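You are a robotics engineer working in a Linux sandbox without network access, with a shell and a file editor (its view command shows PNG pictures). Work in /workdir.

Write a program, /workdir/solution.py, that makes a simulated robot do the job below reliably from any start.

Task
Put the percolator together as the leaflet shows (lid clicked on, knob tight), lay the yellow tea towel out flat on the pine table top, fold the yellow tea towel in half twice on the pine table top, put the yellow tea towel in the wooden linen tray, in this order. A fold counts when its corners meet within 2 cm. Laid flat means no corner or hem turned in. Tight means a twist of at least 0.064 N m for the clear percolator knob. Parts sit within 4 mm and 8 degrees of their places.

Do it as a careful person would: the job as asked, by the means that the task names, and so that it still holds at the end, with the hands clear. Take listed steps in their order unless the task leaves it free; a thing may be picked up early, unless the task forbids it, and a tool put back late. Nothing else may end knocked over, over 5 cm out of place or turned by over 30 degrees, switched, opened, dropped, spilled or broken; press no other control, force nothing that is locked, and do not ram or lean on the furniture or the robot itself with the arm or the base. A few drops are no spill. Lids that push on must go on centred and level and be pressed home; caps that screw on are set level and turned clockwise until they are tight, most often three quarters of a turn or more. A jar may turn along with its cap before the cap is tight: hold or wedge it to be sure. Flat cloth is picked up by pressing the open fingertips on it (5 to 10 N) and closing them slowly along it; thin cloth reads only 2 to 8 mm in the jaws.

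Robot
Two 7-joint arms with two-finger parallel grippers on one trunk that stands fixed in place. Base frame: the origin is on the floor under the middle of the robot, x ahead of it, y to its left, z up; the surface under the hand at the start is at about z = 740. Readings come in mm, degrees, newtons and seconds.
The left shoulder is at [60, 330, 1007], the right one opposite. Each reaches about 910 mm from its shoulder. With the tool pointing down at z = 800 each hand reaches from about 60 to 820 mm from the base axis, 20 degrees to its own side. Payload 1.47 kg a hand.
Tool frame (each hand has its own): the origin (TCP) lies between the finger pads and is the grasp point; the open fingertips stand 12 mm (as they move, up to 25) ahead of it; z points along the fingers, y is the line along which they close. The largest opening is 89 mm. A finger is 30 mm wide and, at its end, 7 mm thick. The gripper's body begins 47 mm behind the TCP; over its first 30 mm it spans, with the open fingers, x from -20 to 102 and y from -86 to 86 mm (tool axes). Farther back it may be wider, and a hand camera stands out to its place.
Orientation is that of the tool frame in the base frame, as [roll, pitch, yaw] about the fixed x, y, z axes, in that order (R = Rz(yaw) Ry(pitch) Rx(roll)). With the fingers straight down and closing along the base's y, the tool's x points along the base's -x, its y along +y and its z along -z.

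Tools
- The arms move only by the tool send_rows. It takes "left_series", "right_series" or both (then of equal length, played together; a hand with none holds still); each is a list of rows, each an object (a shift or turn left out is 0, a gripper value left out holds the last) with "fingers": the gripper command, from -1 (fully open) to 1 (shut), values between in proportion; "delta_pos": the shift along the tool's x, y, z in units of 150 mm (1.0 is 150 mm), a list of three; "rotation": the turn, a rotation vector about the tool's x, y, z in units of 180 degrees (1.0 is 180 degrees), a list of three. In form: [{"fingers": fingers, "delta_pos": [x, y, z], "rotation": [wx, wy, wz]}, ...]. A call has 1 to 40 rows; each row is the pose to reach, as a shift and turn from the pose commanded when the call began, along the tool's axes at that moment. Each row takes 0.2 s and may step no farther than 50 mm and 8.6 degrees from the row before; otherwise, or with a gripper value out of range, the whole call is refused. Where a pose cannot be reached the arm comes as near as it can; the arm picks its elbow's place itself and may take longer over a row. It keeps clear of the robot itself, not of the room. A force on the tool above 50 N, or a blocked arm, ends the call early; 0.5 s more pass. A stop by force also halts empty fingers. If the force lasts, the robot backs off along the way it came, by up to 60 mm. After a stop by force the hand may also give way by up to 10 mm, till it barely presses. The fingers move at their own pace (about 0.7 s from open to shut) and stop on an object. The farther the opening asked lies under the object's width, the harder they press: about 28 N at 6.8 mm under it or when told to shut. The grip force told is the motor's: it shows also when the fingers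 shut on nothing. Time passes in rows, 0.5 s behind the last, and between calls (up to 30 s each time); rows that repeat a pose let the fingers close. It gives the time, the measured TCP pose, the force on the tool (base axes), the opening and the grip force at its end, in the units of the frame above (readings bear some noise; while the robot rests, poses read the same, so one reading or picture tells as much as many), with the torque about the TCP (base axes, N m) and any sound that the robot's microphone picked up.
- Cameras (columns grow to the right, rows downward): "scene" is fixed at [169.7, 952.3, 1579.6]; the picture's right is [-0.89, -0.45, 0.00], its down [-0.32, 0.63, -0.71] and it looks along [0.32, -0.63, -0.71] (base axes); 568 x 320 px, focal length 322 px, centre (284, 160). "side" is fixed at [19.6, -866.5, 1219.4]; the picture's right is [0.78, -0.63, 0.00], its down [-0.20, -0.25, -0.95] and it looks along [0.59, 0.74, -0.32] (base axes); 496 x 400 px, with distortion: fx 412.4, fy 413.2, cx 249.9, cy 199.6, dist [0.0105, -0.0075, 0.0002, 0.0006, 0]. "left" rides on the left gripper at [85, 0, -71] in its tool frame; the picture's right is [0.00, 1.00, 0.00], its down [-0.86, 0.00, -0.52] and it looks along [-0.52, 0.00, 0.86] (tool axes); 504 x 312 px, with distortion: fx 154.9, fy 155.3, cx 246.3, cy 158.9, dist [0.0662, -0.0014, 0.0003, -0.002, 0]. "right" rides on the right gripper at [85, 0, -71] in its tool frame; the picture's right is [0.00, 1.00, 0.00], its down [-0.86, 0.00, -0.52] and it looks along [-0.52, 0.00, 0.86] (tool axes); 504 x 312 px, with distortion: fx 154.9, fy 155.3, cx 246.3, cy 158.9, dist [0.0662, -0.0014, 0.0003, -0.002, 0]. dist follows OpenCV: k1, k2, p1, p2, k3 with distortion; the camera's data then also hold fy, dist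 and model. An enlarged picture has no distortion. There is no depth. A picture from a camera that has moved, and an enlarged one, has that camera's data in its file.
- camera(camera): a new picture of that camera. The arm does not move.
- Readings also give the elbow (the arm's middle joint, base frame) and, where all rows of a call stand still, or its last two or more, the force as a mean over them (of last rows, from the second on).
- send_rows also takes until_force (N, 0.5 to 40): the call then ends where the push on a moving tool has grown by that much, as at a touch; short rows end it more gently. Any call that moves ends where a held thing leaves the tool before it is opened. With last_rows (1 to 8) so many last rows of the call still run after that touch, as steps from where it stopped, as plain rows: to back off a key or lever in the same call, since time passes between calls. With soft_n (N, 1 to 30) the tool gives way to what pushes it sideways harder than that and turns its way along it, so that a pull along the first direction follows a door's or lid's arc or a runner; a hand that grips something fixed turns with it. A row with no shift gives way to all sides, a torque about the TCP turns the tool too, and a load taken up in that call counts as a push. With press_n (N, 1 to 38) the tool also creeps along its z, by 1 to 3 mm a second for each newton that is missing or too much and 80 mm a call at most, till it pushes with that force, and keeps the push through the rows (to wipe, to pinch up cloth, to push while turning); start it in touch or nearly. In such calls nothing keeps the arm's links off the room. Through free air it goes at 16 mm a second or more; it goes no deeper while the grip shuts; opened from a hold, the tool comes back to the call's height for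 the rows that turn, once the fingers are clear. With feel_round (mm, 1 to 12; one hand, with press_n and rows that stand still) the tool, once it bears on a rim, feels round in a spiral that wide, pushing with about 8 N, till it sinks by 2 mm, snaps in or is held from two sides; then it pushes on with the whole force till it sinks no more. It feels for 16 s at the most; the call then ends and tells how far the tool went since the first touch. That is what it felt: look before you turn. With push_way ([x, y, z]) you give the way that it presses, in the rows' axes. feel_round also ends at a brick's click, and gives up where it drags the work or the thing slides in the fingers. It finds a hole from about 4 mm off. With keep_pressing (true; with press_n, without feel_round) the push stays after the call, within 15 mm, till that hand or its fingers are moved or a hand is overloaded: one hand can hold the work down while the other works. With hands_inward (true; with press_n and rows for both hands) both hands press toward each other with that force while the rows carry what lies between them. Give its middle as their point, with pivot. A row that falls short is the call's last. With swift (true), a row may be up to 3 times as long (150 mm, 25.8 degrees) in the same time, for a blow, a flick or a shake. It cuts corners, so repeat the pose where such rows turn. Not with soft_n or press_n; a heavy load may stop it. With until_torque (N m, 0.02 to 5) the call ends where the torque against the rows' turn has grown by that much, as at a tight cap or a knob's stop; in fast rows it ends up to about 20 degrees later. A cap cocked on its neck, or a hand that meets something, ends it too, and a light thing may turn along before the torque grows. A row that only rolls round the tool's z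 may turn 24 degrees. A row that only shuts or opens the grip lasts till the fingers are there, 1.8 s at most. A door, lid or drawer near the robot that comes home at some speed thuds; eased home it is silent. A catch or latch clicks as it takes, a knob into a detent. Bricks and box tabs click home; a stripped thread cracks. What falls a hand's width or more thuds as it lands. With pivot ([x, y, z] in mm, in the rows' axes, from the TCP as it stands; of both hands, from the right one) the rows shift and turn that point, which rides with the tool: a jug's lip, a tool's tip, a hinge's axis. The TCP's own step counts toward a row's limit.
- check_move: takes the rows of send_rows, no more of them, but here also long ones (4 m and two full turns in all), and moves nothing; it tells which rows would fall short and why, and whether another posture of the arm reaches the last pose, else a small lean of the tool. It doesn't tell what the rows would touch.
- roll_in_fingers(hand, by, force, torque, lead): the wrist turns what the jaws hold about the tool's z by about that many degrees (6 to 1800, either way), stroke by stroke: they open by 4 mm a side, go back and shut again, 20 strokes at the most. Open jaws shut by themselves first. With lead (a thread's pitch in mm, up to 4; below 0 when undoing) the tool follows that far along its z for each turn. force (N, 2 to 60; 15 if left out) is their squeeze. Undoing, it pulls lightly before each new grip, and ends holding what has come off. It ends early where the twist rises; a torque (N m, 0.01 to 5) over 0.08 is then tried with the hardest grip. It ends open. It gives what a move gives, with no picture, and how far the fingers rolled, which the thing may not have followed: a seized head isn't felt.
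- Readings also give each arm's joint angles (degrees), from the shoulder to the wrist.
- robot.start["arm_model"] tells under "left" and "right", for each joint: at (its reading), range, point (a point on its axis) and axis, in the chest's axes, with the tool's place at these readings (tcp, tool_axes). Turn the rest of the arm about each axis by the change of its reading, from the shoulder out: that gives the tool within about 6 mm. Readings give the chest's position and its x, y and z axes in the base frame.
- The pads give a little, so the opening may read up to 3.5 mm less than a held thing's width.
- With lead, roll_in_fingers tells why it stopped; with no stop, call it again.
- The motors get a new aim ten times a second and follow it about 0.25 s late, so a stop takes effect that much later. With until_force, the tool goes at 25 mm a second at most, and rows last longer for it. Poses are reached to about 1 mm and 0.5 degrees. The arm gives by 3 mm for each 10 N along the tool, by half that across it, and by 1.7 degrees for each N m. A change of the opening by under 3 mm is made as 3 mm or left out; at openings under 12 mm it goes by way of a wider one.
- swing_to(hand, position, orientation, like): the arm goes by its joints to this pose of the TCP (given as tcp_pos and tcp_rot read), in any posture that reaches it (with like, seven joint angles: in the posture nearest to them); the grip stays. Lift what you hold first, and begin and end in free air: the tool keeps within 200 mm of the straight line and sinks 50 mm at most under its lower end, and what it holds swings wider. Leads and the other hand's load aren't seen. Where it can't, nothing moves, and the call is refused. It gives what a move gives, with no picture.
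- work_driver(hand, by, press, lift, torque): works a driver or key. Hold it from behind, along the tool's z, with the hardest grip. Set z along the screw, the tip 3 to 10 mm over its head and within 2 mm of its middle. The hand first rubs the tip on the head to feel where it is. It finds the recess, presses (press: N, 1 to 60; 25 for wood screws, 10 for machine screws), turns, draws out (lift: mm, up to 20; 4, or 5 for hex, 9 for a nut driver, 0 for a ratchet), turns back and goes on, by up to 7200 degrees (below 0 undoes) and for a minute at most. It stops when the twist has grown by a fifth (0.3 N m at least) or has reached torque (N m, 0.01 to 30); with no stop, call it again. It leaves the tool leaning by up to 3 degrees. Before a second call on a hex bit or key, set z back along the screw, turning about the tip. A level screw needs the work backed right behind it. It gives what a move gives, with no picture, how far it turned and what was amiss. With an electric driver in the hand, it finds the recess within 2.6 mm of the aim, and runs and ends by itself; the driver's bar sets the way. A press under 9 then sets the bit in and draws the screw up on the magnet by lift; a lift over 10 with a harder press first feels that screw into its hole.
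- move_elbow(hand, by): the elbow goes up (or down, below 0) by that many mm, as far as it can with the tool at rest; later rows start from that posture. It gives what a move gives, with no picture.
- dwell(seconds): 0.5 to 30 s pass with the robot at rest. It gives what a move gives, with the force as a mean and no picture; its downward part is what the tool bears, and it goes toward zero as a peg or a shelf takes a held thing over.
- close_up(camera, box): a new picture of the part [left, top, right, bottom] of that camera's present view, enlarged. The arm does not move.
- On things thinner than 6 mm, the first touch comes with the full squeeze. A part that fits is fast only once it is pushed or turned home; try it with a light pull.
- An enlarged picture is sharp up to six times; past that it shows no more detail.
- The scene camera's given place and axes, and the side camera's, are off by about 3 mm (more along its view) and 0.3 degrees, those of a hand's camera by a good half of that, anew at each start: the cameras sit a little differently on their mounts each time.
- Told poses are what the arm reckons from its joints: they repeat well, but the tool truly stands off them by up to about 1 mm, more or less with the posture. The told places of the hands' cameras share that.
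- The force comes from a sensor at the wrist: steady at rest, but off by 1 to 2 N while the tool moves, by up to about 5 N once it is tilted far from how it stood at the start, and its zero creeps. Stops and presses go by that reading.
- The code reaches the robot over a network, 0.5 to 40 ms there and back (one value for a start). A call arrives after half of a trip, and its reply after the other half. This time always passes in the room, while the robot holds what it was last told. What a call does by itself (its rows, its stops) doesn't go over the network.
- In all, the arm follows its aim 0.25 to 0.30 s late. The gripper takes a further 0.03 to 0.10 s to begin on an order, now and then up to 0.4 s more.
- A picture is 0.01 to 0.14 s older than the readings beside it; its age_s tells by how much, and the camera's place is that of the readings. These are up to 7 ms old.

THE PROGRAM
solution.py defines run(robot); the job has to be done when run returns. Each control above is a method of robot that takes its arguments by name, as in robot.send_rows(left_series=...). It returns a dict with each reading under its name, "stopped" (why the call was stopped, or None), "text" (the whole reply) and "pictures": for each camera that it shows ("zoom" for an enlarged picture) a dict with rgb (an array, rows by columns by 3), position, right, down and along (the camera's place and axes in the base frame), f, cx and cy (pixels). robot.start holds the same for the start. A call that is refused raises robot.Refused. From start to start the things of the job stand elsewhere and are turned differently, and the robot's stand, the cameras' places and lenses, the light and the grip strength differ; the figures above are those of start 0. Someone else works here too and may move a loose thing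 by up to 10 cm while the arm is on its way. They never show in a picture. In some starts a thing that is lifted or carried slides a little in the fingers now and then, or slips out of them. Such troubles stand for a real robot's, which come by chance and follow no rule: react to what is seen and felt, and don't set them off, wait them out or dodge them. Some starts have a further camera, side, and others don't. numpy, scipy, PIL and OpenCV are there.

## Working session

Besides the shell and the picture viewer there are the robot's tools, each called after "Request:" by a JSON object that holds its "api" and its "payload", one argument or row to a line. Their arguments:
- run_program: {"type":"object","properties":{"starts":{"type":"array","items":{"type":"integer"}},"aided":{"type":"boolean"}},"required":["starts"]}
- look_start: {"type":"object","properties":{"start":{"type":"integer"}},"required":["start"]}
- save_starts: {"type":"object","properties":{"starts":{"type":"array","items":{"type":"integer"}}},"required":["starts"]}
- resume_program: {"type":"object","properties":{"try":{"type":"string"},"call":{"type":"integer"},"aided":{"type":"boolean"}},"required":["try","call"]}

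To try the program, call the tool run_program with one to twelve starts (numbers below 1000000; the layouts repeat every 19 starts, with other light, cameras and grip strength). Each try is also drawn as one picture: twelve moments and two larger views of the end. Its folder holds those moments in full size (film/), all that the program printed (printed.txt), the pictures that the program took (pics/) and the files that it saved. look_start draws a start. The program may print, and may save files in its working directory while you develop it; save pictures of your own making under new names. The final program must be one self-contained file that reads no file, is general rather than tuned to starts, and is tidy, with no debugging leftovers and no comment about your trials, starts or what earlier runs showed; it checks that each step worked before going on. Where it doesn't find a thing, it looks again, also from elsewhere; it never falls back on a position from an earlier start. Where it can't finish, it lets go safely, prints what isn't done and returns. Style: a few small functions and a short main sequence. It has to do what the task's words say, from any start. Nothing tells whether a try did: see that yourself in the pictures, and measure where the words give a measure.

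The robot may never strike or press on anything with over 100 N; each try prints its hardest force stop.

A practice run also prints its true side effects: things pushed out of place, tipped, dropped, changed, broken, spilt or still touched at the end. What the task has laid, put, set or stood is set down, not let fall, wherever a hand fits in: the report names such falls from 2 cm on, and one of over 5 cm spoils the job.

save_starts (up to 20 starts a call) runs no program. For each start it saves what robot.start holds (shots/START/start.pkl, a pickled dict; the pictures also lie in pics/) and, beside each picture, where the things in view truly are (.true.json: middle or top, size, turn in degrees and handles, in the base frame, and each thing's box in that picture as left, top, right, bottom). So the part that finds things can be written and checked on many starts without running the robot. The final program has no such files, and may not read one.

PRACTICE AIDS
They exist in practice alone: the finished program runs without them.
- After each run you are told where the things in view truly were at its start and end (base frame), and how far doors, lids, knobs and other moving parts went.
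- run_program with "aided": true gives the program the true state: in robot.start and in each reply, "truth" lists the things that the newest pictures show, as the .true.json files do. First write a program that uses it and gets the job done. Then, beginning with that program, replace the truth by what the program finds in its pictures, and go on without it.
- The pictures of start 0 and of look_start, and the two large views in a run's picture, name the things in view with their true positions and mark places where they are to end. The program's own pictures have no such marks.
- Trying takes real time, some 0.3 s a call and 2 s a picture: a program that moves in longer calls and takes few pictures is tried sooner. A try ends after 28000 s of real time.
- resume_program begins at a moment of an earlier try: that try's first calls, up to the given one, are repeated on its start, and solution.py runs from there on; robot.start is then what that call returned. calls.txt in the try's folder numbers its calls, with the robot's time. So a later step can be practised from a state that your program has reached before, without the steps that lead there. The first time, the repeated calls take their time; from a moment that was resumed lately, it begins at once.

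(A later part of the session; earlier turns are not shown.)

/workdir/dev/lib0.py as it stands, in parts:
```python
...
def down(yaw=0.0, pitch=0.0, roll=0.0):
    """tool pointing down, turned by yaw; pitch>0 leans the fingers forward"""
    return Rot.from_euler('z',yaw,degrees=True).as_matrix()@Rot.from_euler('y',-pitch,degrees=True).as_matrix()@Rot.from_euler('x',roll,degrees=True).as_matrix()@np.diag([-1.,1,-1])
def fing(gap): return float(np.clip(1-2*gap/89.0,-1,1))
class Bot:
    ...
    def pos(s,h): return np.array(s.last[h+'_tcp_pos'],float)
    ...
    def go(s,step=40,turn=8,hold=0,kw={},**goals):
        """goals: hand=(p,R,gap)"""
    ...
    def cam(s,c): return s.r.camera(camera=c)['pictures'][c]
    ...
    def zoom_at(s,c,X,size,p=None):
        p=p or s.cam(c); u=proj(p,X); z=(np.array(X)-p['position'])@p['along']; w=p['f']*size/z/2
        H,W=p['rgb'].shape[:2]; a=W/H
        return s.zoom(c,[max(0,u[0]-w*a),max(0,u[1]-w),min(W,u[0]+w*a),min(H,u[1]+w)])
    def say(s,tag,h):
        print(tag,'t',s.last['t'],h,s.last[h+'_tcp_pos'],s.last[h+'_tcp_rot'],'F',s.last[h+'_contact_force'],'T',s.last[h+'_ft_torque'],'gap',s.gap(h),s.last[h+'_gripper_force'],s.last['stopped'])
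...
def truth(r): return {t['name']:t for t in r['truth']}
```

```bash
cd /workdir; d=$(ls -d runs/* | tail -1); cat $d/printed.txt; cat $d/calls.txt; ls $d/pics | grep png
cat > dev/mont.py <<'E'
import sys,glob
from PIL import Image,ImageDraw
# usage: mont.py out cols width files...
out,cols,w=sys.argv[1],int(sys.argv[2]),int(sys.argv[3]); fs=sys.argv[4:]
ims=[]
for f in fs:
    im=Image.open(f).convert('RGB'); im=im.resize((w,int(im.height*w/im.width)),Image.LANCZOS)
    ImageDraw.Draw(im).text((3,3),f.split('/')[1][:14]+' '+f.split('/')[-1] if f.count('/')>1 else f.split('/')[-1],fill=(255,0,255)); ims.append(im)
rows=[ims[i:i+cols] for i in range(0,len(ims),cols)]
W=Image.new('RGB',(w*cols,sum(max(i.height for i in r) for r in rows))); y=0
for r in rows:
    for k,i in enumerate(r): W.paste(i,(k*w,y))
    y+=max(i.height for i in r)
W.save(out)
E
python3 dev/mont.py m0.png 3 520 $d/pics/*zoom.png
```

```text
t: 2.3
left_tcp_pos: [598.0, 440.3, 1007.8]
left_tcp_rot: [-179.8, -27.5, -179.9]
left_contact_force: [0.4, -1.1, 0.7]
left_ft_torque: [0.14, 0.02, -0.06]
left_finger_gap: 88.9
left_gripper_force: 0.2
left_joint angles: [156.4, -62.7, -107.6, 26.2, -60.4, 134.5, -176.3]
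left_elbow: [325.0, 391.1, 1127.1]
left hand out of reach, approached as far as the arm can: row 7 (row 7: joint 7 at its end (1 is at the shoulder); short by 28.0 mm and 4.0 degrees)
right_tcp_pos: [570.0, 98.7, 1000.1]
right_tcp_rot: [179.9, 24.7, 180.0]
right_contact_force: [0.1, 0.4, 0.1]
right_ft_torque: [-0.05, 0.02, -0.02]
right_finger_gap: 88.9
right_gripper_force: 0.0
right_joint angles: [35.9, 25.2, 11.6, 84.9, -27.4, 55.3, -121.6]
right_elbow: [193.0, -221.1, 1250.1]
left joints allow a turn about the tool's z of: [0.0, -360.0]
right joints allow a turn about the tool's z of: [340.0, -60.0]
chest position: [0.2, -0.2, 1007.0]
chest axes: [[1.0, 0.0, -0.0001], [0.0, 1.0, 0.0001], [0.0001, -0.0001, 1.0]] dict_keys(['stopped', 'text', 't', 'left_tcp_pos', 'left_tcp_rot', 'left_contact_force', 'left_ft_torque', 'left_finger_gap', 'left_gripper_force', 'left_joint angles', 'left_elbow', 'left hand out of reach, approached as far as the arm can', 'right_tcp_pos', 'right_tcp_rot', 'right_contact_force', 'right_ft_torque', 'right_finger_gap', 'right_gripper_force', 'right_joint angles', 'right_elbow', "left joints allow a turn about the tool's z of", "right joints allow a turn about the tool's z of", 'chest position', 'chest axes', 'truth', 'pictures']) dict_keys([]) 1.8725910186767578
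[ 555.3  439.8 1108.5]
down t 7.7 right [495.0, 65.8, 774.9] [-180.0, 0.1, -179.9] F [0.7, 0.4, 0.9] T [-0.02, 0.12, 0.0] gap 59.8 0.2 None
shut t 13.2 right [495.7, 66.3, 775.9] [-180.0, 0.3, 180.0] F [0.6, 0.2, 1.8] T [0.02, 0.04, 0.01] gap 5.9 8.2 None
up t 17.1 right [445.3, 66.2, 1149.1] [-179.9, 0.0, -179.9] F [0.6, -0.5, -0.5] T [0.06, 0.09, 0.01] gap 4.5 27.3 None
16.891836881637573
{'name': 'yellow tea towel', 'centre': [441.0, 62.0, 1073.0], 'corners': [[329.0, 63.0, 1084.0], [380.0, 10.0, 1099.0], [550.0, 43.0, 1083.0], [502.0, 128.0, 996.0]], 'top_z': 1171.0, 'own_corners': [[337.0, 35.0, 1040.0], [420.0, 74.0, 876.0], [392.0, 58.0, 1056.0], [460.0, 20.0, 996.0]], 'lies_open': 0.12}
1 2.3 s send_rows
2 2.3 s camera
3 2.4 s close_up
4 2.4 s close_up
5 3.1 s send_rows
6 3.2 s camera
7 3.2 s close_up
8 5.9 s send_rows
9 5.9 s camera
10 6.0 s close_up
11 7.7 s send_rows
12 13.2 s send_rows
13 17.1 s send_rows
14 17.2 s camera
15 17.2 s camera
16 17.2 s close_up
17 17.3 s camera
18 17.3 s close_up
000_left.png
000_right.png
000_scene.png
000_side.png
002_right.png
003_zoom.png
004_zoom.png
006_left.png
007_zoom.png
010_right.png
011_zoom.png
016_side.png
017_side.png
018_zoom.png
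019_scene.png
020_zoom.png
```

View /workdir/m0.png

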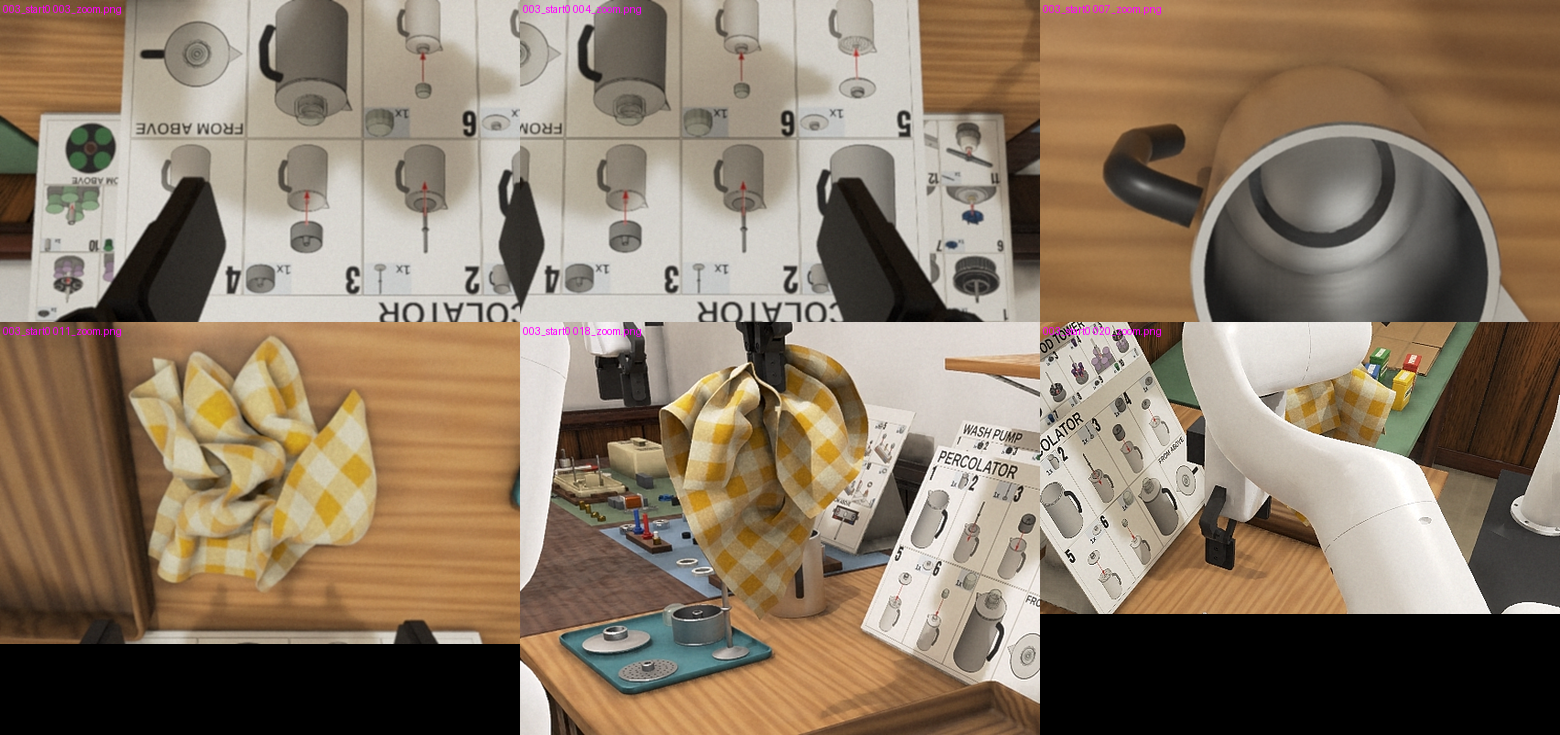

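```bash
cd /workdir; cat > dev/e2.py <<'E'
def run(robot):
    b=Bot(robot); T=truth(robot.start); t0=time.time()
    tw=T['yellow tea towel']; C=np.array(tw['centre']); K=np.array(tw['own_corners'][2])
    d=C-K; d[2]=0; d/=np.linalg.norm(d); G=K+d*15
    b.go(left=([400,450,1100],down()),right=([C[0],C[1],960],down()))
    b.zoom_at('right',C,260)
    b.go(right=([G[0],G[1],790],down(),30))
    b.go(right=([G[0],G[1],750],down(),30),step=10,kw=dict(until_force=4))
    b.say('down','right')
    b.last=robot.send_rows(right_series=[{'fingers':fing(g)} for g in (30,30,24,18,12,6,0,0,0)],press_n=7); b.say('shut','right'); print(time.time()-t0)
    b.go(right=([G[0],G[1],800],down()),step=25); b.say('up','right'); print(time.time()-t0)
    b.zoom_at('right',b.pos('right'),100)
    b.go(right=([430,C[1],1300],down()),step=40); b.say('up','right'); print(time.time()-t0)
    for i in range(3):
        robot.dwell(seconds=1)
        r=robot.camera(camera='side'); print(truth(r).get('yellow tea towel'))
    b.zoom_at('side',[430,C[1],1050],650)
    b.go(left=([430,C[1]+330,1050],down(-90,60)))
    b.say('l','left')
    b.cam('left')
    print(time.time()-t0)
E
cat dev/lib0.py dev/e2.py > solution.py
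```

```text
(no output)
```

Request:
{"api": "run_program", "payload": {
  "starts": [0,4,8],
  "aided": true
}}

```text
start 0: the program ran to its end; ended at 26 s after 20 calls; force stops 0; side effects: check towel is still touched; picture: runs/004_start0/film.png
truly, at the start (base frame, mm): percolator pot middle [642.0, 453.0, 802.0], turned -110.0 degrees; pump stem middle [478.0, 328.0, 808.0], turned -87.0 degrees; grounds basket middle [470.0, 421.0, 764.0], turned -87.0 degrees; spreader plate middle [367.0, 337.0, 750.0], turned -87.0 degrees; percolator lid middle [365.0, 462.0, 756.0], turned -87.0 degrees; clear percolator knob middle [468.0, 510.0, 758.0], turned -87.0 degrees; yellow tea towel middle [495.0, 66.0, 764.0], its own corners [[411.0, -12.0, 741.0], [472.0, 118.0, 741.0], [432.0, 136.0, 741.0], [576.0, -43.0, 741.0]], 21% lying open; pine table top top [670.0, 98.0, 740.0], turned 90.0 degrees; linen box top [506.0, -154.0, 746.0], turned -92.0 degrees; wooden linen tray middle [506.0, -154.0, 762.0], turned -92.0 degrees; draining tray middle [415.0, 415.0, 746.0], turned -87.0 degrees; percolator leaflet middle [770.0, 98.0, 873.0], turned -90.0 degrees
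truly, at the end (base frame, mm): percolator pot middle [642.0, 453.0, 802.0], turned -110.0 degrees; pump stem middle [478.0, 328.0, 808.0], turned -87.0 degrees; grounds basket middle [470.0, 421.0, 764.0], turned -87.0 degrees; spreader plate middle [367.0, 337.0, 750.0], turned -87.0 degrees; percolator lid middle [365.0, 462.0, 756.0], turned -87.0 degrees; clear percolator knob middle [468.0, 510.0, 758.0], turned -87.0 degrees; yellow tea towel middle [466.0, 81.0, 932.0], its own corners [[463.0, -29.0, 741.0], [484.0, 147.0, 888.0], [427.0, 82.0, 1164.0], [500.0, 69.0, 802.0]], 12% lying open; pine table top top [670.0, 98.0, 740.0], turned 90.0 degrees; linen box top [506.0, -154.0, 746.0], turned -92.0 degrees; draining tray middle [415.0, 415.0, 746.0], turned -87.0 degrees
STOP stopped in row 3 (right hand): the force on the tool changed by as much as was asked; the commanded pose now lies on the row's line, as far along as the tool got
down t 5.6 right [441.3, 124.3, 767.1] [-179.9, -0.1, -180.0] F [0.5, -0.5, 0.9] T [0.04, 0.05, 0.01] gap 30.1 0.3 stopped in row 3 (right hand): the force on the tool changed by as much as was asked; the commanded pose now lies on the row's line, as far along as the tool got
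shut t 13.8 right [443.2, 125.7, 766.5] [179.8, 0.7, -180.0] F [0.1, -1.6, 7.3] T [-0.03, -0.06, -0.01] gap 2.1 27.9 None
38.78567433357239
up t 15.5 right [440.0, 125.1, 794.3] [180.0, -0.6, -179.9] F [0.0, 0.1, -0.1] T [-0.01, 0.02, 0.01] gap 2.1 27.8 None
44.08394765853882
up t 18.5 right [432.4, 77.6, 1199.5] [-179.9, -0.2, -180.0] F [0.7, 0.0, -0.7] T [0.01, 0.11, 0.02] gap 2.1 28.0 None
60.55399227142334
{'name': 'yellow tea towel', 'centre': [466.0, 82.0, 932.0], 'corners': [[382.0, 49.0, 776.0], [463.0, -29.0, 741.0], [539.0, 87.0, 800.0], [486.0, 150.0, 888.0]], 'top_z': 1191.0, 'own_corners': [[463.0, -29.0, 741.0], [486.0, 150.0, 888.0], [427.0, 82.0, 1164.0], [500.0, 70.0, 802.0]], 'lies_open': 0.13}
{'name': 'yellow tea towel', 'centre': [465.0, 82.0, 932.0], 'corners': [[381.0, 49.0, 776.0], [463.0, -29.0, 741.0], [538.0, 88.0, 800.0], [448.0, 141.0, 852.0]], 'top_z': 1191.0, 'own_corners': [[463.0, -29.0, 741.0], [476.0, 146.0, 887.0], [427.0, 82.0, 1164.0], [500.0, 70.0, 802.0]], 'lies_open': 0.13}
{'name': 'yellow tea towel', 'centre': [466.0, 81.0, 932.0], 'corners': [[382.0, 50.0, 776.0], [463.0, -29.0, 741.0], [539.0, 84.0, 800.0], [482.0, 146.0, 888.0]], 'top_z': 1191.0, 'own_corners': [[463.0, -29.0, 741.0], [482.0, 146.0, 888.0], [427.0, 82.0, 1164.0], [500.0, 69.0, 802.0]], 'lies_open': 0.12}
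l t 25.5 left [415.9, 420.7, 1073.6] [-164.8, 31.9, 139.2] F [-0.1, -0.9, -0.6] T [0.07, -0.03, 0.04] gap 88.9 0.0 None
87.72989869117737

start 4: the program ran to its end; ended at 25 s after 20 calls; force stops 0; side effects: check towel is still touched; picture: runs/004_start4/film.png
truly, at the start (base frame, mm): percolator pot middle [597.0, 314.0, 802.0], turned -53.0 degrees; pump stem middle [441.0, 218.0, 808.0], turned -92.0 degrees; grounds basket middle [442.0, 311.0, 764.0], turned -92.0 degrees; spreader plate middle [332.0, 237.0, 750.0], turned -92.0 degrees; percolator lid middle [341.0, 362.0, 756.0], turned -92.0 degrees; clear percolator knob middle [448.0, 400.0, 758.0], turned -92.0 degrees; yellow tea towel middle [431.0, -59.0, 765.0], its own corners [[345.0, -129.0, 741.0], [420.0, 2.0, 741.0], [378.0, 32.0, 744.0], [528.0, -143.0, 741.0]], 20% lying open; pine table top top [670.0, -2.0, 740.0], turned 90.0 degrees; linen box top [485.0, -324.0, 746.0], turned -85.0 degrees; wooden linen tray middle [485.0, -324.0, 762.0], turned -85.0 degrees; draining tray middle [387.0, 310.0, 746.0], turned -92.0 degrees; percolator leaflet middle [766.0, -23.0, 873.0], turned -91.0 degrees
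truly, at the end (base frame, mm): percolator pot middle [597.0, 314.0, 802.0], turned -53.0 degrees; pump stem middle [441.0, 218.0, 808.0], turned -92.0 degrees; grounds basket middle [442.0, 311.0, 764.0], turned -92.0 degrees; spreader plate middle [332.0, 237.0, 750.0], turned -92.0 degrees; percolator lid middle [341.0, 362.0, 756.0], turned -92.0 degrees; clear percolator knob middle [448.0, 400.0, 758.0], turned -92.0 degrees; yellow tea towel middle [453.0, -49.0, 1020.0], its own corners [[397.0, -39.0, 768.0], [477.0, -15.0, 984.0], [409.0, -55.0, 1262.0], [421.0, -64.0, 879.0]], 10% lying open; pine table top top [670.0, -2.0, 740.0], turned 90.0 degrees; linen box top [485.0, -324.0, 746.0], turned -85.0 degrees; draining tray middle [387.0, 310.0, 746.0], turned -92.0 degrees; swivel spout middle [700.0, 555.0, 792.0], turned -90.0 degrees
STOP stopped in row 4 (right hand): the force on the tool changed by as much as was asked; the commanded pose now lies on the row's line, as far along as the tool got
down t 5.4 right [386.2, 19.2, 768.8] [180.0, 0.4, 180.0] F [0.0, 0.3, 1.9] T [-0.03, -0.06, 0.01] gap 29.4 0.1 stopped in row 4 (right hand): the force on the tool changed by as much as was asked; the commanded pose now lies on the row's line, as far along as the tool got
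shut t 13.4 right [387.0, 19.3, 768.4] [-179.9, 0.4, -179.9] F [-0.3, -1.1, 7.7] T [-0.08, -0.1, -0.02] gap 7.7 4.1 None
41.293888092041016
up t 14.9 right [384.7, 18.1, 796.5] [179.7, -0.2, 179.7] F [-0.1, 0.1, -0.2] T [-0.03, -0.02, 0.01] gap 3.5 25.3 None
46.65076780319214
up t 18.2 right [428.1, -53.8, 1282.2] [-179.8, -0.1, -180.0] F [-0.1, 0.1, -0.5] T [-0.03, -0.02, 0.01] gap 3.5 25.2 None
67.00807332992554
{'name': 'yellow tea towel', 'centre': [450.0, -48.0, 1020.0], 'corners': [[387.0, -40.0, 833.0], [493.0, -112.0, 871.0], [534.0, -53.0, 986.0], [404.0, 30.0, 886.0]], 'top_z': 1274.0, 'own_corners': [[394.0, -34.0, 769.0], [475.0, -16.0, 984.0], [409.0, -55.0, 1262.0], [414.0, -62.0, 879.0]], 'lies_open': 0.1}
{'name': 'yellow tea towel', 'centre': [453.0, -48.0, 1020.0], 'corners': [[381.0, -10.0, 831.0], [498.0, -113.0, 872.0], [539.0, -54.0, 988.0], [406.0, 25.0, 884.0]], 'top_z': 1274.0, 'own_corners': [[397.0, -37.0, 768.0], [481.0, -16.0, 984.0], [409.0, -55.0, 1262.0], [422.0, -62.0, 879.0]], 'lies_open': 0.1}
{'name': 'yellow tea towel', 'centre': [453.0, -48.0, 1020.0], 'corners': [[379.0, -14.0, 831.0], [501.0, -111.0, 872.0], [539.0, -50.0, 988.0], [402.0, 23.0, 884.0]], 'top_z': 1274.0, 'own_corners': [[397.0, -40.0, 768.0], [480.0, -13.0, 984.0], [409.0, -55.0, 1261.0], [422.0, -64.0, 879.0]], 'lies_open': 0.1}
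l t 25.4 left [418.5, 341.3, 1070.0] [-164.8, 36.2, 134.1] F [-0.1, 0.5, 0.2] T [-0.03, -0.01, -0.01] gap 89.0 0.1 None
100.09727001190186

start 8: the program ran to its end; ended at 28 s after 20 calls; force stops 0; side effects: check towel is still touched; picture: runs/004_start8/film.png
truly, at the start (base frame, mm): percolator pot middle [560.0, 366.0, 802.0], turned 5.0 degrees; pump stem middle [394.0, 219.0, 808.0], turned -92.0 degrees; grounds basket middle [395.0, 312.0, 764.0], turned -92.0 degrees; spreader plate middle [285.0, 238.0, 750.0], turned -92.0 degrees; percolator lid middle [294.0, 363.0, 756.0], turned -92.0 degrees; clear percolator knob middle [402.0, 401.0, 758.0], turned -92.0 degrees; yellow tea towel middle [485.0, 4.0, 765.0], its own corners [[389.0, -63.0, 741.0], [478.0, 45.0, 741.0], [429.0, 83.0, 741.0], [545.0, -134.0, 741.0]], 23% lying open; pine table top top [620.0, -2.0, 740.0], turned 90.0 degrees; linen box top [447.0, -363.0, 746.0], turned -91.0 degrees; draining tray middle [340.0, 311.0, 746.0], turned -92.0 degrees; percolator leaflet middle [690.0, -3.0, 873.0], turned -86.0 degrees; wooden linen tray middle [447.0, -363.0, 762.0], turned -91.0 degrees
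truly, at the end (base frame, mm): percolator pot middle [560.0, 366.0, 802.0], turned 5.0 degrees; pump stem middle [394.0, 219.0, 808.0], turned -92.0 degrees; grounds basket middle [395.0, 312.0, 764.0], turned -92.0 degrees; spreader plate middle [285.0, 238.0, 750.0], turned -92.0 degrees; percolator lid middle [294.0, 363.0, 756.0], turned -92.0 degrees; clear percolator knob middle [402.0, 401.0, 758.0], turned -92.0 degrees; yellow tea towel middle [448.0, 9.0, 1047.0], its own corners [[398.0, -30.0, 843.0], [463.0, 26.0, 1185.0], [425.0, 23.0, 1205.0], [444.0, 28.0, 857.0]], 8% lying open; pine table top top [620.0, -2.0, 740.0], turned 90.0 degrees; linen box top [447.0, -363.0, 746.0], turned -91.0 degrees; draining tray middle [340.0, 311.0, 746.0], turned -92.0 degrees; swivel spout middle [650.0, 555.0, 792.0], turned -90.0 degrees; spout rest middle [653.0, 555.0, 763.0], turned -90.0 degrees; nylon bearing ring middle [555.0, 655.0, 744.0], turned -90.0 degrees
STOP stopped in row 4 (right hand): the force on the tool changed by as much as was asked; the commanded pose now lies on the row's line, as far along as the tool got
down t 6.9 right [437.9, 71.3, 767.5] [-179.8, -0.1, 180.0] F [0.1, 0.1, 2.0] T [-0.04, 0.0, -0.01] gap 29.5 0.3 stopped in row 4 (right hand): the force on the tool changed by as much as was asked; the commanded pose now lies on the row's line, as far along as the tool got
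shut t 14.9 right [438.9, 72.6, 767.4] [179.8, 0.3, -179.8] F [0.8, 0.2, 6.3] T [-0.07, -0.05, 0.01] gap 6.7 3.9 None
41.97521185874939
up t 16.4 right [436.5, 69.8, 795.6] [-179.9, 0.0, 179.7] F [-0.1, 0.0, -0.3] T [0.01, -0.02, -0.02] gap 2.9 28.0 None
48.638625144958496
up t 19.8 right [432.9, 10.9, 1245.4] [-179.8, -0.2, -179.9] F [-0.3, 0.1, -0.3] T [0.01, -0.03, -0.01] gap 2.9 27.8 None
67.86214971542358
{'name': 'yellow tea towel', 'centre': [448.0, 7.0, 1047.0], 'corners': [[379.0, 28.0, 894.0], [463.0, -50.0, 848.0], [496.0, -17.0, 1162.0], [477.0, 86.0, 1158.0]], 'top_z': 1237.0, 'own_corners': [[411.0, -34.0, 843.0], [463.0, 25.0, 1185.0], [425.0, 22.0, 1205.0], [441.0, 25.0, 858.0]], 'lies_open': 0.08}
{'name': 'yellow tea towel', 'centre': [448.0, 7.0, 1047.0], 'corners': [[378.0, 32.0, 895.0], [395.0, -36.0, 844.0], [489.0, -36.0, 1083.0], [482.0, 85.0, 1173.0]], 'top_z': 1237.0, 'own_corners': [[395.0, -36.0, 844.0], [463.0, 25.0, 1185.0], [425.0, 22.0, 1205.0], [444.0, 22.0, 857.0]], 'lies_open': 0.08}
{'name': 'yellow tea towel', 'centre': [448.0, 9.0, 1047.0], 'corners': [[379.0, 35.0, 895.0], [400.0, -31.0, 843.0], [488.0, -35.0, 1083.0], [482.0, 85.0, 1174.0]], 'top_z': 1237.0, 'own_corners': [[400.0, -31.0, 843.0], [463.0, 25.0, 1185.0], [425.0, 22.0, 1205.0], [444.0, 27.0, 857.0]], 'lies_open': 0.08}
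l t 27.8 left [416.6, 384.0, 1072.1] [-165.1, 33.7, 136.7] F [0.1, -0.3, -1.2] T [-0.06, -0.04, 0.0] gap 88.8 0.1 None
96.17127275466919
```

```bash
cd /workdir; for d in $(ls -d runs/* | tail -3); do cat $d/printed.txt; done; python3 dev/mont.py m0.png 4 420 $(for d in $(ls -d runs/* | tail -3); do ls $d/pics/*zoom.png; ls $d/pics/*left.png | tail -1; done)
```

```text
STOP stopped in row 3 (right hand): the force on the tool changed by as much as was asked; the commanded pose now lies on the row's line, as far along as the tool got
down t 5.6 right [441.3, 124.3, 767.1] [-179.9, -0.1, -180.0] F [0.5, -0.5, 0.9] T [0.04, 0.05, 0.01] gap 30.1 0.3 stopped in row 3 (right hand): the force on the tool changed by as much as was asked; the commanded pose now lies on the row's line, as far along as the tool got
shut t 13.8 right [443.2, 125.7, 766.5] [179.8, 0.7, -180.0] F [0.1, -1.6, 7.3] T [-0.03, -0.06, -0.01] gap 2.1 27.9 None
38.78567433357239
up t 15.5 right [440.0, 125.1, 794.3] [180.0, -0.6, -179.9] F [0.0, 0.1, -0.1] T [-0.01, 0.02, 0.01] gap 2.1 27.8 None
44.08394765853882
up t 18.5 right [432.4, 77.6, 1199.5] [-179.9, -0.2, -180.0] F [0.7, 0.0, -0.7] T [0.01, 0.11, 0.02] gap 2.1 28.0 None
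60.55399227142334
{'name': 'yellow tea towel', 'centre': [466.0, 82.0, 932.0], 'corners': [[382.0, 49.0, 776.0], [463.0, -29.0, 741.0], [539.0, 87.0, 800.0], [486.0, 150.0, 888.0]], 'top_z': 1191.0, 'own_corners': [[463.0, -29.0, 741.0], [486.0, 150.0, 888.0], [427.0, 82.0, 1164.0], [500.0, 70.0, 802.0]], 'lies_open': 0.13}
{'name': 'yellow tea towel', 'centre': [465.0, 82.0, 932.0], 'corners': [[381.0, 49.0, 776.0], [463.0, -29.0, 741.0], [538.0, 88.0, 800.0], [448.0, 141.0, 852.0]], 'top_z': 1191.0, 'own_corners': [[463.0, -29.0, 741.0], [476.0, 146.0, 887.0], [427.0, 82.0, 1164.0], [500.0, 70.0, 802.0]], 'lies_open': 0.13}
{'name': 'yellow tea towel', 'centre': [466.0, 81.0, 932.0], 'corners': [[382.0, 50.0, 776.0], [463.0, -29.0, 741.0], [539.0, 84.0, 800.0], [482.0, 146.0, 888.0]], 'top_z': 1191.0, 'own_corners': [[463.0, -29.0, 741.0], [482.0, 146.0, 888.0], [427.0, 82.0, 1164.0], [500.0, 69.0, 802.0]], 'lies_open': 0.12}
l t 25.5 left [415.9, 420.7, 1073.6] [-164.8, 31.9, 139.2] F [-0.1, -0.9, -0.6] T [0.07, -0.03, 0.04] gap 88.9 0.0 None
87.72989869117737
STOP stopped in row 4 (right hand): the force on the tool changed by as much as was asked; the commanded pose now lies on the row's line, as far along as the tool got
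down t 5.4 right [386.2, 19.2, 768.8] [180.0, 0.4, 180.0] F [0.0, 0.3, 1.9] T [-0.03, -0.06, 0.01] gap 29.4 0.1 stopped in row 4 (right hand): the force on the tool changed by as much as was asked; the commanded pose now lies on the row's line, as far along as the tool got
shut t 13.4 right [387.0, 19.3, 768.4] [-179.9, 0.4, -179.9] F [-0.3, -1.1, 7.7] T [-0.08, -0.1, -0.02] gap 7.7 4.1 None
41.293888092041016
up t 14.9 right [384.7, 18.1, 796.5] [179.7, -0.2, 179.7] F [-0.1, 0.1, -0.2] T [-0.03, -0.02, 0.01] gap 3.5 25.3 None
46.65076780319214
up t 18.2 right [428.1, -53.8, 1282.2] [-179.8, -0.1, -180.0] F [-0.1, 0.1, -0.5] T [-0.03, -0.02, 0.01] gap 3.5 25.2 None
67.00807332992554
{'name': 'yellow tea towel', 'centre': [450.0, -48.0, 1020.0], 'corners': [[387.0, -40.0, 833.0], [493.0, -112.0, 871.0], [534.0, -53.0, 986.0], [404.0, 30.0, 886.0]], 'top_z': 1274.0, 'own_corners': [[394.0, -34.0, 769.0], [475.0, -16.0, 984.0], [409.0, -55.0, 1262.0], [414.0, -62.0, 879.0]], 'lies_open': 0.1}
{'name': 'yellow tea towel', 'centre': [453.0, -48.0, 1020.0], 'corners': [[381.0, -10.0, 831.0], [498.0, -113.0, 872.0], [539.0, -54.0, 988.0], [406.0, 25.0, 884.0]], 'top_z': 1274.0, 'own_corners': [[397.0, -37.0, 768.0], [481.0, -16.0, 984.0], [409.0, -55.0, 1262.0], [422.0, -62.0, 879.0]], 'lies_open': 0.1}
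{'name': 'yellow tea towel', 'centre': [453.0, -48.0, 1020.0], 'corners': [[379.0, -14.0, 831.0], [501.0, -111.0, 872.0], [539.0, -50.0, 988.0], [402.0, 23.0, 884.0]], 'top_z': 1274.0, 'own_corners': [[397.0, -40.0, 768.0], [480.0, -13.0, 984.0], [409.0, -55.0, 1261.0], [422.0, -64.0, 879.0]], 'lies_open': 0.1}
l t 25.4 left [418.5, 341.3, 1070.0] [-164.8, 36.2, 134.1] F [-0.1, 0.5, 0.2] T [-0.03, -0.01, -0.01] gap 89.0 0.1 None
100.09727001190186
STOP stopped in row 4 (right hand): the force on the tool changed by as much as was asked; the commanded pose now lies on the row's line, as far along as the tool got
down t 6.9 right [437.9, 71.3, 767.5] [-179.8, -0.1, 180.0] F [0.1, 0.1, 2.0] T [-0.04, 0.0, -0.01] gap 29.5 0.3 stopped in row 4 (right hand): the force on the tool changed by as much as was asked; the commanded pose now lies on the row's line, as far along as the tool got
shut t 14.9 right [438.9, 72.6, 767.4] [179.8, 0.3, -179.8] F [0.8, 0.2, 6.3] T [-0.07, -0.05, 0.01] gap 6.7 3.9 None
41.97521185874939
up t 16.4 right [436.5, 69.8, 795.6] [-179.9, 0.0, 179.7] F [-0.1, 0.0, -0.3] T [0.01, -0.02, -0.02] gap 2.9 28.0 None
48.638625144958496
up t 19.8 right [432.9, 10.9, 1245.4] [-179.8, -0.2, -179.9] F [-0.3, 0.1, -0.3] T [0.01, -0.03, -0.01] gap 2.9 27.8 None
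67.86214971542358
{'name': 'yellow tea towel', 'centre': [448.0, 7.0, 1047.0], 'corners': [[379.0, 28.0, 894.0], [463.0, -50.0, 848.0], [496.0, -17.0, 1162.0], [477.0, 86.0, 1158.0]], 'top_z': 1237.0, 'own_corners': [[411.0, -34.0, 843.0], [463.0, 25.0, 1185.0], [425.0, 22.0, 1205.0], [441.0, 25.0, 858.0]], 'lies_open': 0.08}
{'name': 'yellow tea towel', 'centre': [448.0, 7.0, 1047.0], 'corners': [[378.0, 32.0, 895.0], [395.0, -36.0, 844.0], [489.0, -36.0, 1083.0], [482.0, 85.0, 1173.0]], 'top_z': 1237.0, 'own_corners': [[395.0, -36.0, 844.0], [463.0, 25.0, 1185.0], [425.0, 22.0, 1205.0], [444.0, 22.0, 857.0]], 'lies_open': 0.08}
{'name': 'yellow tea towel', 'centre': [448.0, 9.0, 1047.0], 'corners': [[379.0, 35.0, 895.0], [400.0, -31.0, 843.0], [488.0, -35.0, 1083.0], [482.0, 85.0, 1174.0]], 'top_z': 1237.0, 'own_corners': [[400.0, -31.0, 843.0], [463.0, 25.0, 1185.0], [425.0, 22.0, 1205.0], [444.0, 27.0, 857.0]], 'lies_open': 0.08}
l t 27.8 left [416.6, 384.0, 1072.1] [-165.1, 33.7, 136.7] F [0.1, -0.3, -1.2] T [-0.06, -0.04, 0.0] gap 88.8 0.1 None
96.17127275466919
```

View /workdir/m0.png

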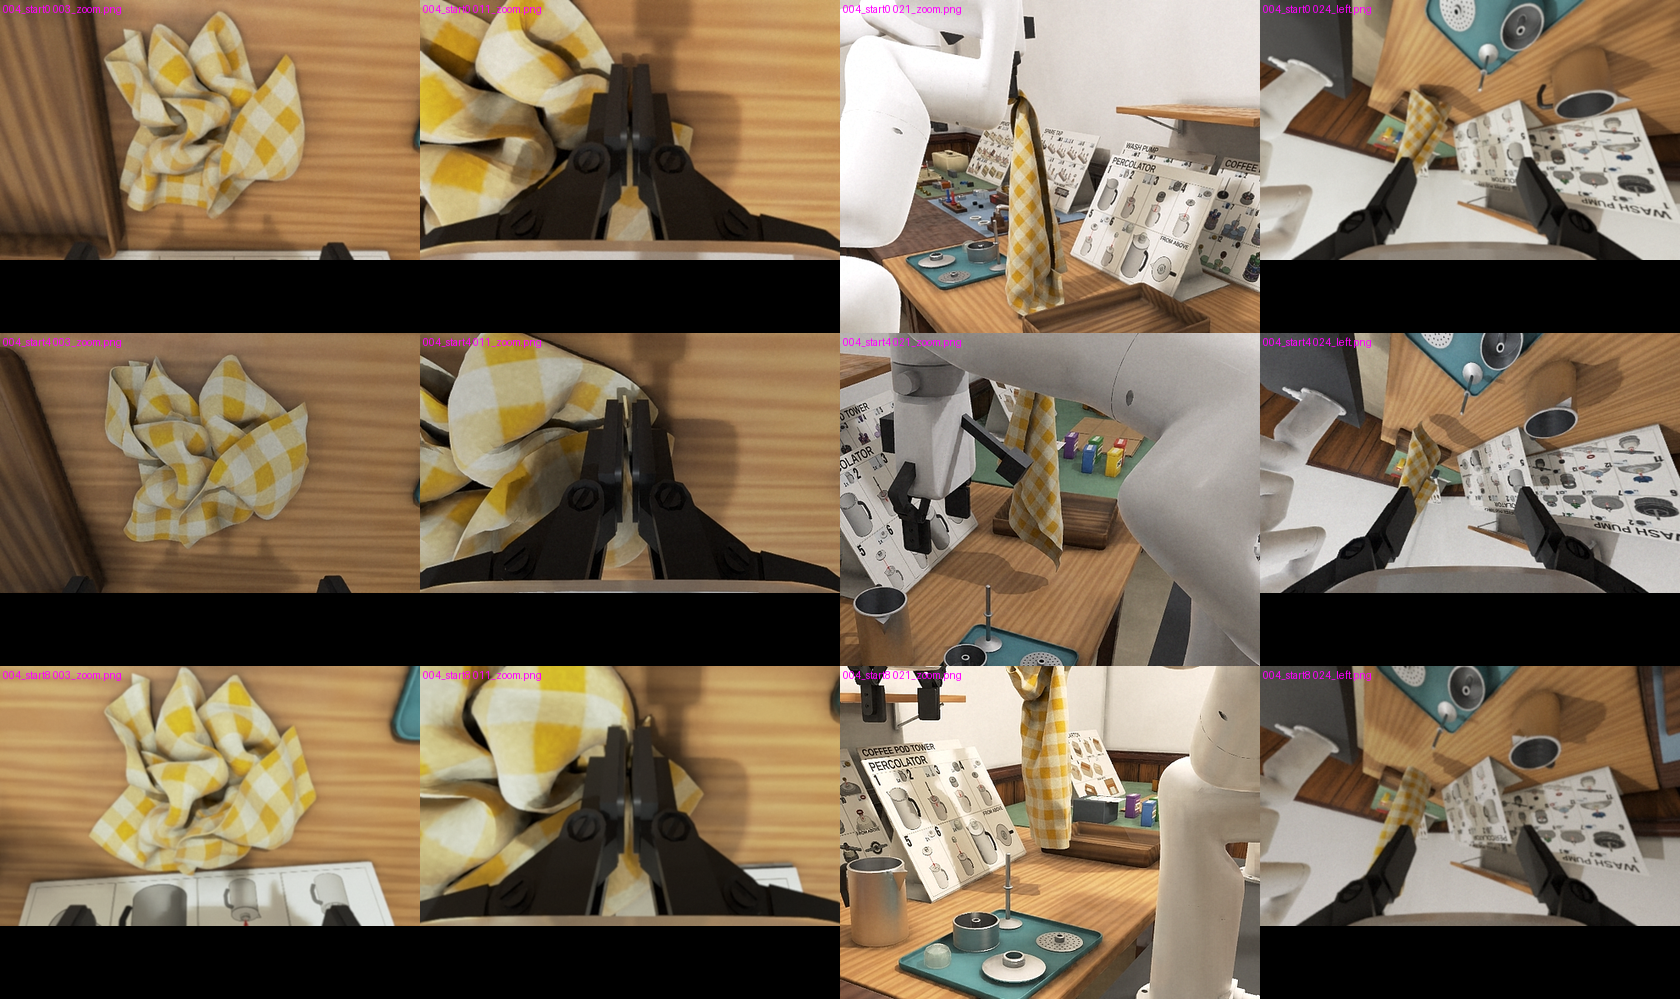

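```bash
cd /workdir
cat > dev/kin.py <<'E'
import numpy as np,pickle
from scipy.spatial.transform import Rotation as Rot
S=pickle.load(open('/workdir/shots/0/start.pkl','rb'))
def fk(h,q,S=S):
    m=S['arm_model'][h]; R=np.eye(3); t=np.array(S['chest position'],float); pts=[];axs=[]
    for a,p,ax,qi in zip(m['at'],m['point'],m['axis'],q):
        p=np.array(p);ax=np.array(ax)/np.linalg.norm(ax)
        pts.append(R@p+t); axs.append(R@ax)
        Ri=Rot.from_rotvec(ax*np.radians(qi-a)).as_matrix()
        t=t+R@(p-Ri@p); R=R@Ri
    return R@np.array(m['tcp'])+t,R@np.array(m['tool_axes']).T,np.array(pts),np.array(axs)
def ik(h,p,R,q0,it=100,pref=None):
    q=np.array(q0,float); rg=np.array(S['arm_model'][h]['range'])
    for i in range(it):
        t,Rt,pts,axs=fk(h,q)
        e=np.r_[(np.array(p)-t)/300,Rot.from_matrix(R@Rt.T).as_rotvec()]
        J=np.vstack([np.cross(axs,t-pts).T/300,axs.T])
        Ji=J.T@np.linalg.inv(J@J.T+1e-3*np.eye(6))
        dq=Ji@e
        if pref is not None: dq+=(np.eye(7)-Ji@J)@np.radians(np.array(pref)-q)*np.array([0,0,1,0,1,0,0])@(np.eye(7)-Ji@J)*0.3
        dq*=min(1,0.3/max(1e-9,np.abs(dq).max()))
        q=np.clip(q+np.degrees(dq),rg[:,0],rg[:,1])
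    return q,np.linalg.norm(e[:3])*300,np.degrees(np.linalg.norm(e[3:]))
E
cat > /tmp/t.py <<'E'
import sys; sys.path.insert(0,'/workdir/dev')
from kin import *; from lib0 import down
np.set_printoptions(precision=0,suppress=True,linewidth=150)
for h in('left','right'):
    t,R,pts,axs=fk(h,np.zeros(7)); print(h,t,R.round(2).tolist(),pts.tolist().__len__()); print(np.round(axs,2).tolist()); print(pts.T)
for s in range(19):
    d=pickle.load(open(f'/workdir/shots/{s}/start.pkl','rb')); print(s,np.array(d['left_joint angles']),np.array(d['right_joint angles']))
for h,sg in(('left',1),('right',-1)):
  for p,R in [((400,330*sg,1050),down()),((400,0,1050),down()),((250,200*sg,765),down()),((560,200*sg,765),down()),((560,-200*sg,765),down()),((400,100*sg,1280),down(0,45)),((400,0,1350),down(-45*sg,70)),((640,480*sg,900),down())]:
    q,a,b=ik(h,p,R,[0,0,0,90,0,90,-170],pref=np.zeros(7)); print(h,p,q,round(a,1),round(b,1),fk(h,q)[2][3])
E
python3 /tmp/t.py
```

```text
left [ -41.  330. 1889.] [[-1.0, 0.0, 0.0], [-0.0, -1.0, 0.0], [0.0, 0.0, 1.0]] 7
[[0.0, 0.0, -1.0], [0.0, 1.0, 0.0], [-0.0, -0.0, -1.0], [-0.0, 1.0, -0.0], [-0.0, -0.0, -1.0], [-0.0, 1.0, -0.0], [-0.0, -0.0, -1.0]]
[[  60.   60.   60.  113.   35.   35.  -41.]
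 [ 330.  330.  330.  330.  330.  330.  330.]
 [1007. 1007. 1300. 1300. 1643. 1643. 1740.]]
right [ -41. -330. 1889.] [[-1.0, -0.0, -0.0], [0.0, -1.0, -0.0], [-0.0, -0.0, 1.0]] 7
[[0.0, 0.0, 1.0], [0.0, 1.0, 0.0], [-0.0, -0.0, 1.0], [0.0, 1.0, 0.0], [-0.0, 0.0, 1.0], [0.0, 1.0, 0.0], [-0.0, -0.0, 1.0]]
[[  60.   60.   60.  113.   35.   35.  -41.]
 [-330. -330. -330. -330. -330. -330. -330.]
 [1007. 1007. 1300. 1300. 1643. 1643. 1740.]]
0 [  77.  -52.  -50.  121.  -37.   97. -144.] [  24.    4.   12.  102.   -1.   74. -143.]
1 [-57. -32.  36. 122.  18.  84. 153.] [  25.    5.   13.   95.   -1.   80. -142.]
2 [  79.  -30.  -45.  116.  -21.   86. -140.] [  53.  -18.  -14.  109.   -4.   88. -141.]
3 [  49.  -32.  -16.  119.   -8.   92. -144.] [  36.   -8.    4.   99.    0.   89. -140.]
4 [  86.  -35.  -48.  114.  -25.   90. -136.] [  30.   -5.    0.  111.    0.   74. -150.]
5 [-88. -20.  52. 102.  16.  90. 143.] [  29.    9.   12.   86.   -2.   85. -139.]
6 [  72.  -24.  -41.  118.  -15.   81. -144.] [  45.  -16.   -7.  114.   -2.   82. -142.]
7 [  82.  -44.  -46.  124.  -30.   90. -134.] [  43.  -14.   -5.  115.   -1.   78. -141.]
8 [  76.  -40.  -44.  125.  -26.   87. -138.] [  54.  -19.  -16.  116.   -5.   82. -140.]
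9 [  64.  -32.  -50.  117.  -24.   85. -159.] [  36.  -10.    4.  108.    1.   82. -141.]
10 [  70.  -28.  -41.  123.  -18.   79. -144.] [  72.  -14.  -41.  117.  -10.   74. -145.]
11 [  58.  -43.  -40.  120.  -26.   95. -157.] [  30.    1.    4.  105.    0.   74. -146.]
12 [  82.  -51.  -40.  117.  -31.  104. -134.] [  57.  -18.  -18.  115.   -6.   83. -140.]
13 [  62.  -39.  -23.  119.  -14.   97. -139.] [  36.  -10.    4.  112.    1.   78. -140.]
14 [-66. -15.   3. 116.   1.  80. 117.] [  27.    6.   11.   89.   -1.   85. -141.]
15 [  83.  -46.  -44.  121.  -30.   95. -134.] [  47.  -18.  -10.  118.   -3.   80. -142.]
16 [  73.  -37.  -30.  118.  -18.   95. -133.] [  37.   -8.    3.   99.    0.   89. -140.]
17 [  49.  -30.  -29.  114.  -14.   93. -158.] [  38.   -6.    4.  103.    0.   83. -138.]
18 [-45. -13.  32. 117.   7.  75. 165.] [  28.    3.    8.   91.   -0.   87. -145.]
left (400, 330, 1050) [  34.  -31.  -27.  129.  -14.   80. -166.] 0.0 0.0 [ -19.  412. 1282.]
left (400, 0, 1050) [  23.   -1.   21.  105.    0.   77. -136.] 0.0 0.0 [  92.  296. 1301.]
left (250, 200, 765) [  50.  -20.  -23.  177.  -20.   23. -133.] 0.0 0.0 [  42.  383. 1299.]
left (560, 200, 765) [ -18.   32.   34.  117.  -27.   39. -147.] 0.0 0.0 [ 251.  361. 1233.]
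left (560, -200, 765) [  44.   78.   12.   26.  -12.   76. -131.] 3.0 0.3 [ 267.  116. 1019.]
left (400, 100, 1280) [  36.  -32.    9.  112.  -27.   68. -132.] 0.0 0.0 [ -36.  388. 1282.]
left (400, 0, 1350) [  72.  -38.  -20.  122.  -34.   26. -157.] 0.0 0.0 [  33.  468. 1269.]
left (640, 480, 900) [ -39.   32.   31.   90.  -17.   64. -175.] 0.0 8.9 [ 227.  428. 1233.]
right (400, -330, 1050) [  34.  -31.  -27.  129.  -14.   80. -166.] 0.0 0.0 [ -19. -413. 1282.]
right (400, 0, 1050) [  23.   -1.   21.  105.    0.   77. -136.] 0.0 0.0 [  92. -296. 1301.]
right (250, -200, 765) [  50.  -20.  -23.  177.  -20.   23. -133.] 0.0 0.0 [  42. -383. 1299.]
right (560, -200, 765) [ -18.   32.   34.  117.  -27.   39. -147.] 0.0 0.0 [ 251. -361. 1233.]
right (560, 200, 765) [  44.   78.   12.   27.  -12.   76. -131.] 3.2 0.3 [ 267. -116. 1019.]
right (400, -100, 1280) [  36.  -32.    9.  112.  -27.   68. -132.] 0.0 0.0 [ -36. -389. 1283.]
right (400, 0, 1350) [  72.  -37.  -20.  122.  -34.   26. -157.] 0.0 0.0 [  33. -468. 1270.]
right (640, -480, 900) [ -38.   32.   31.   90.  -17.   64. -175.] 0.0 8.9 [ 227. -429. 1233.]
```

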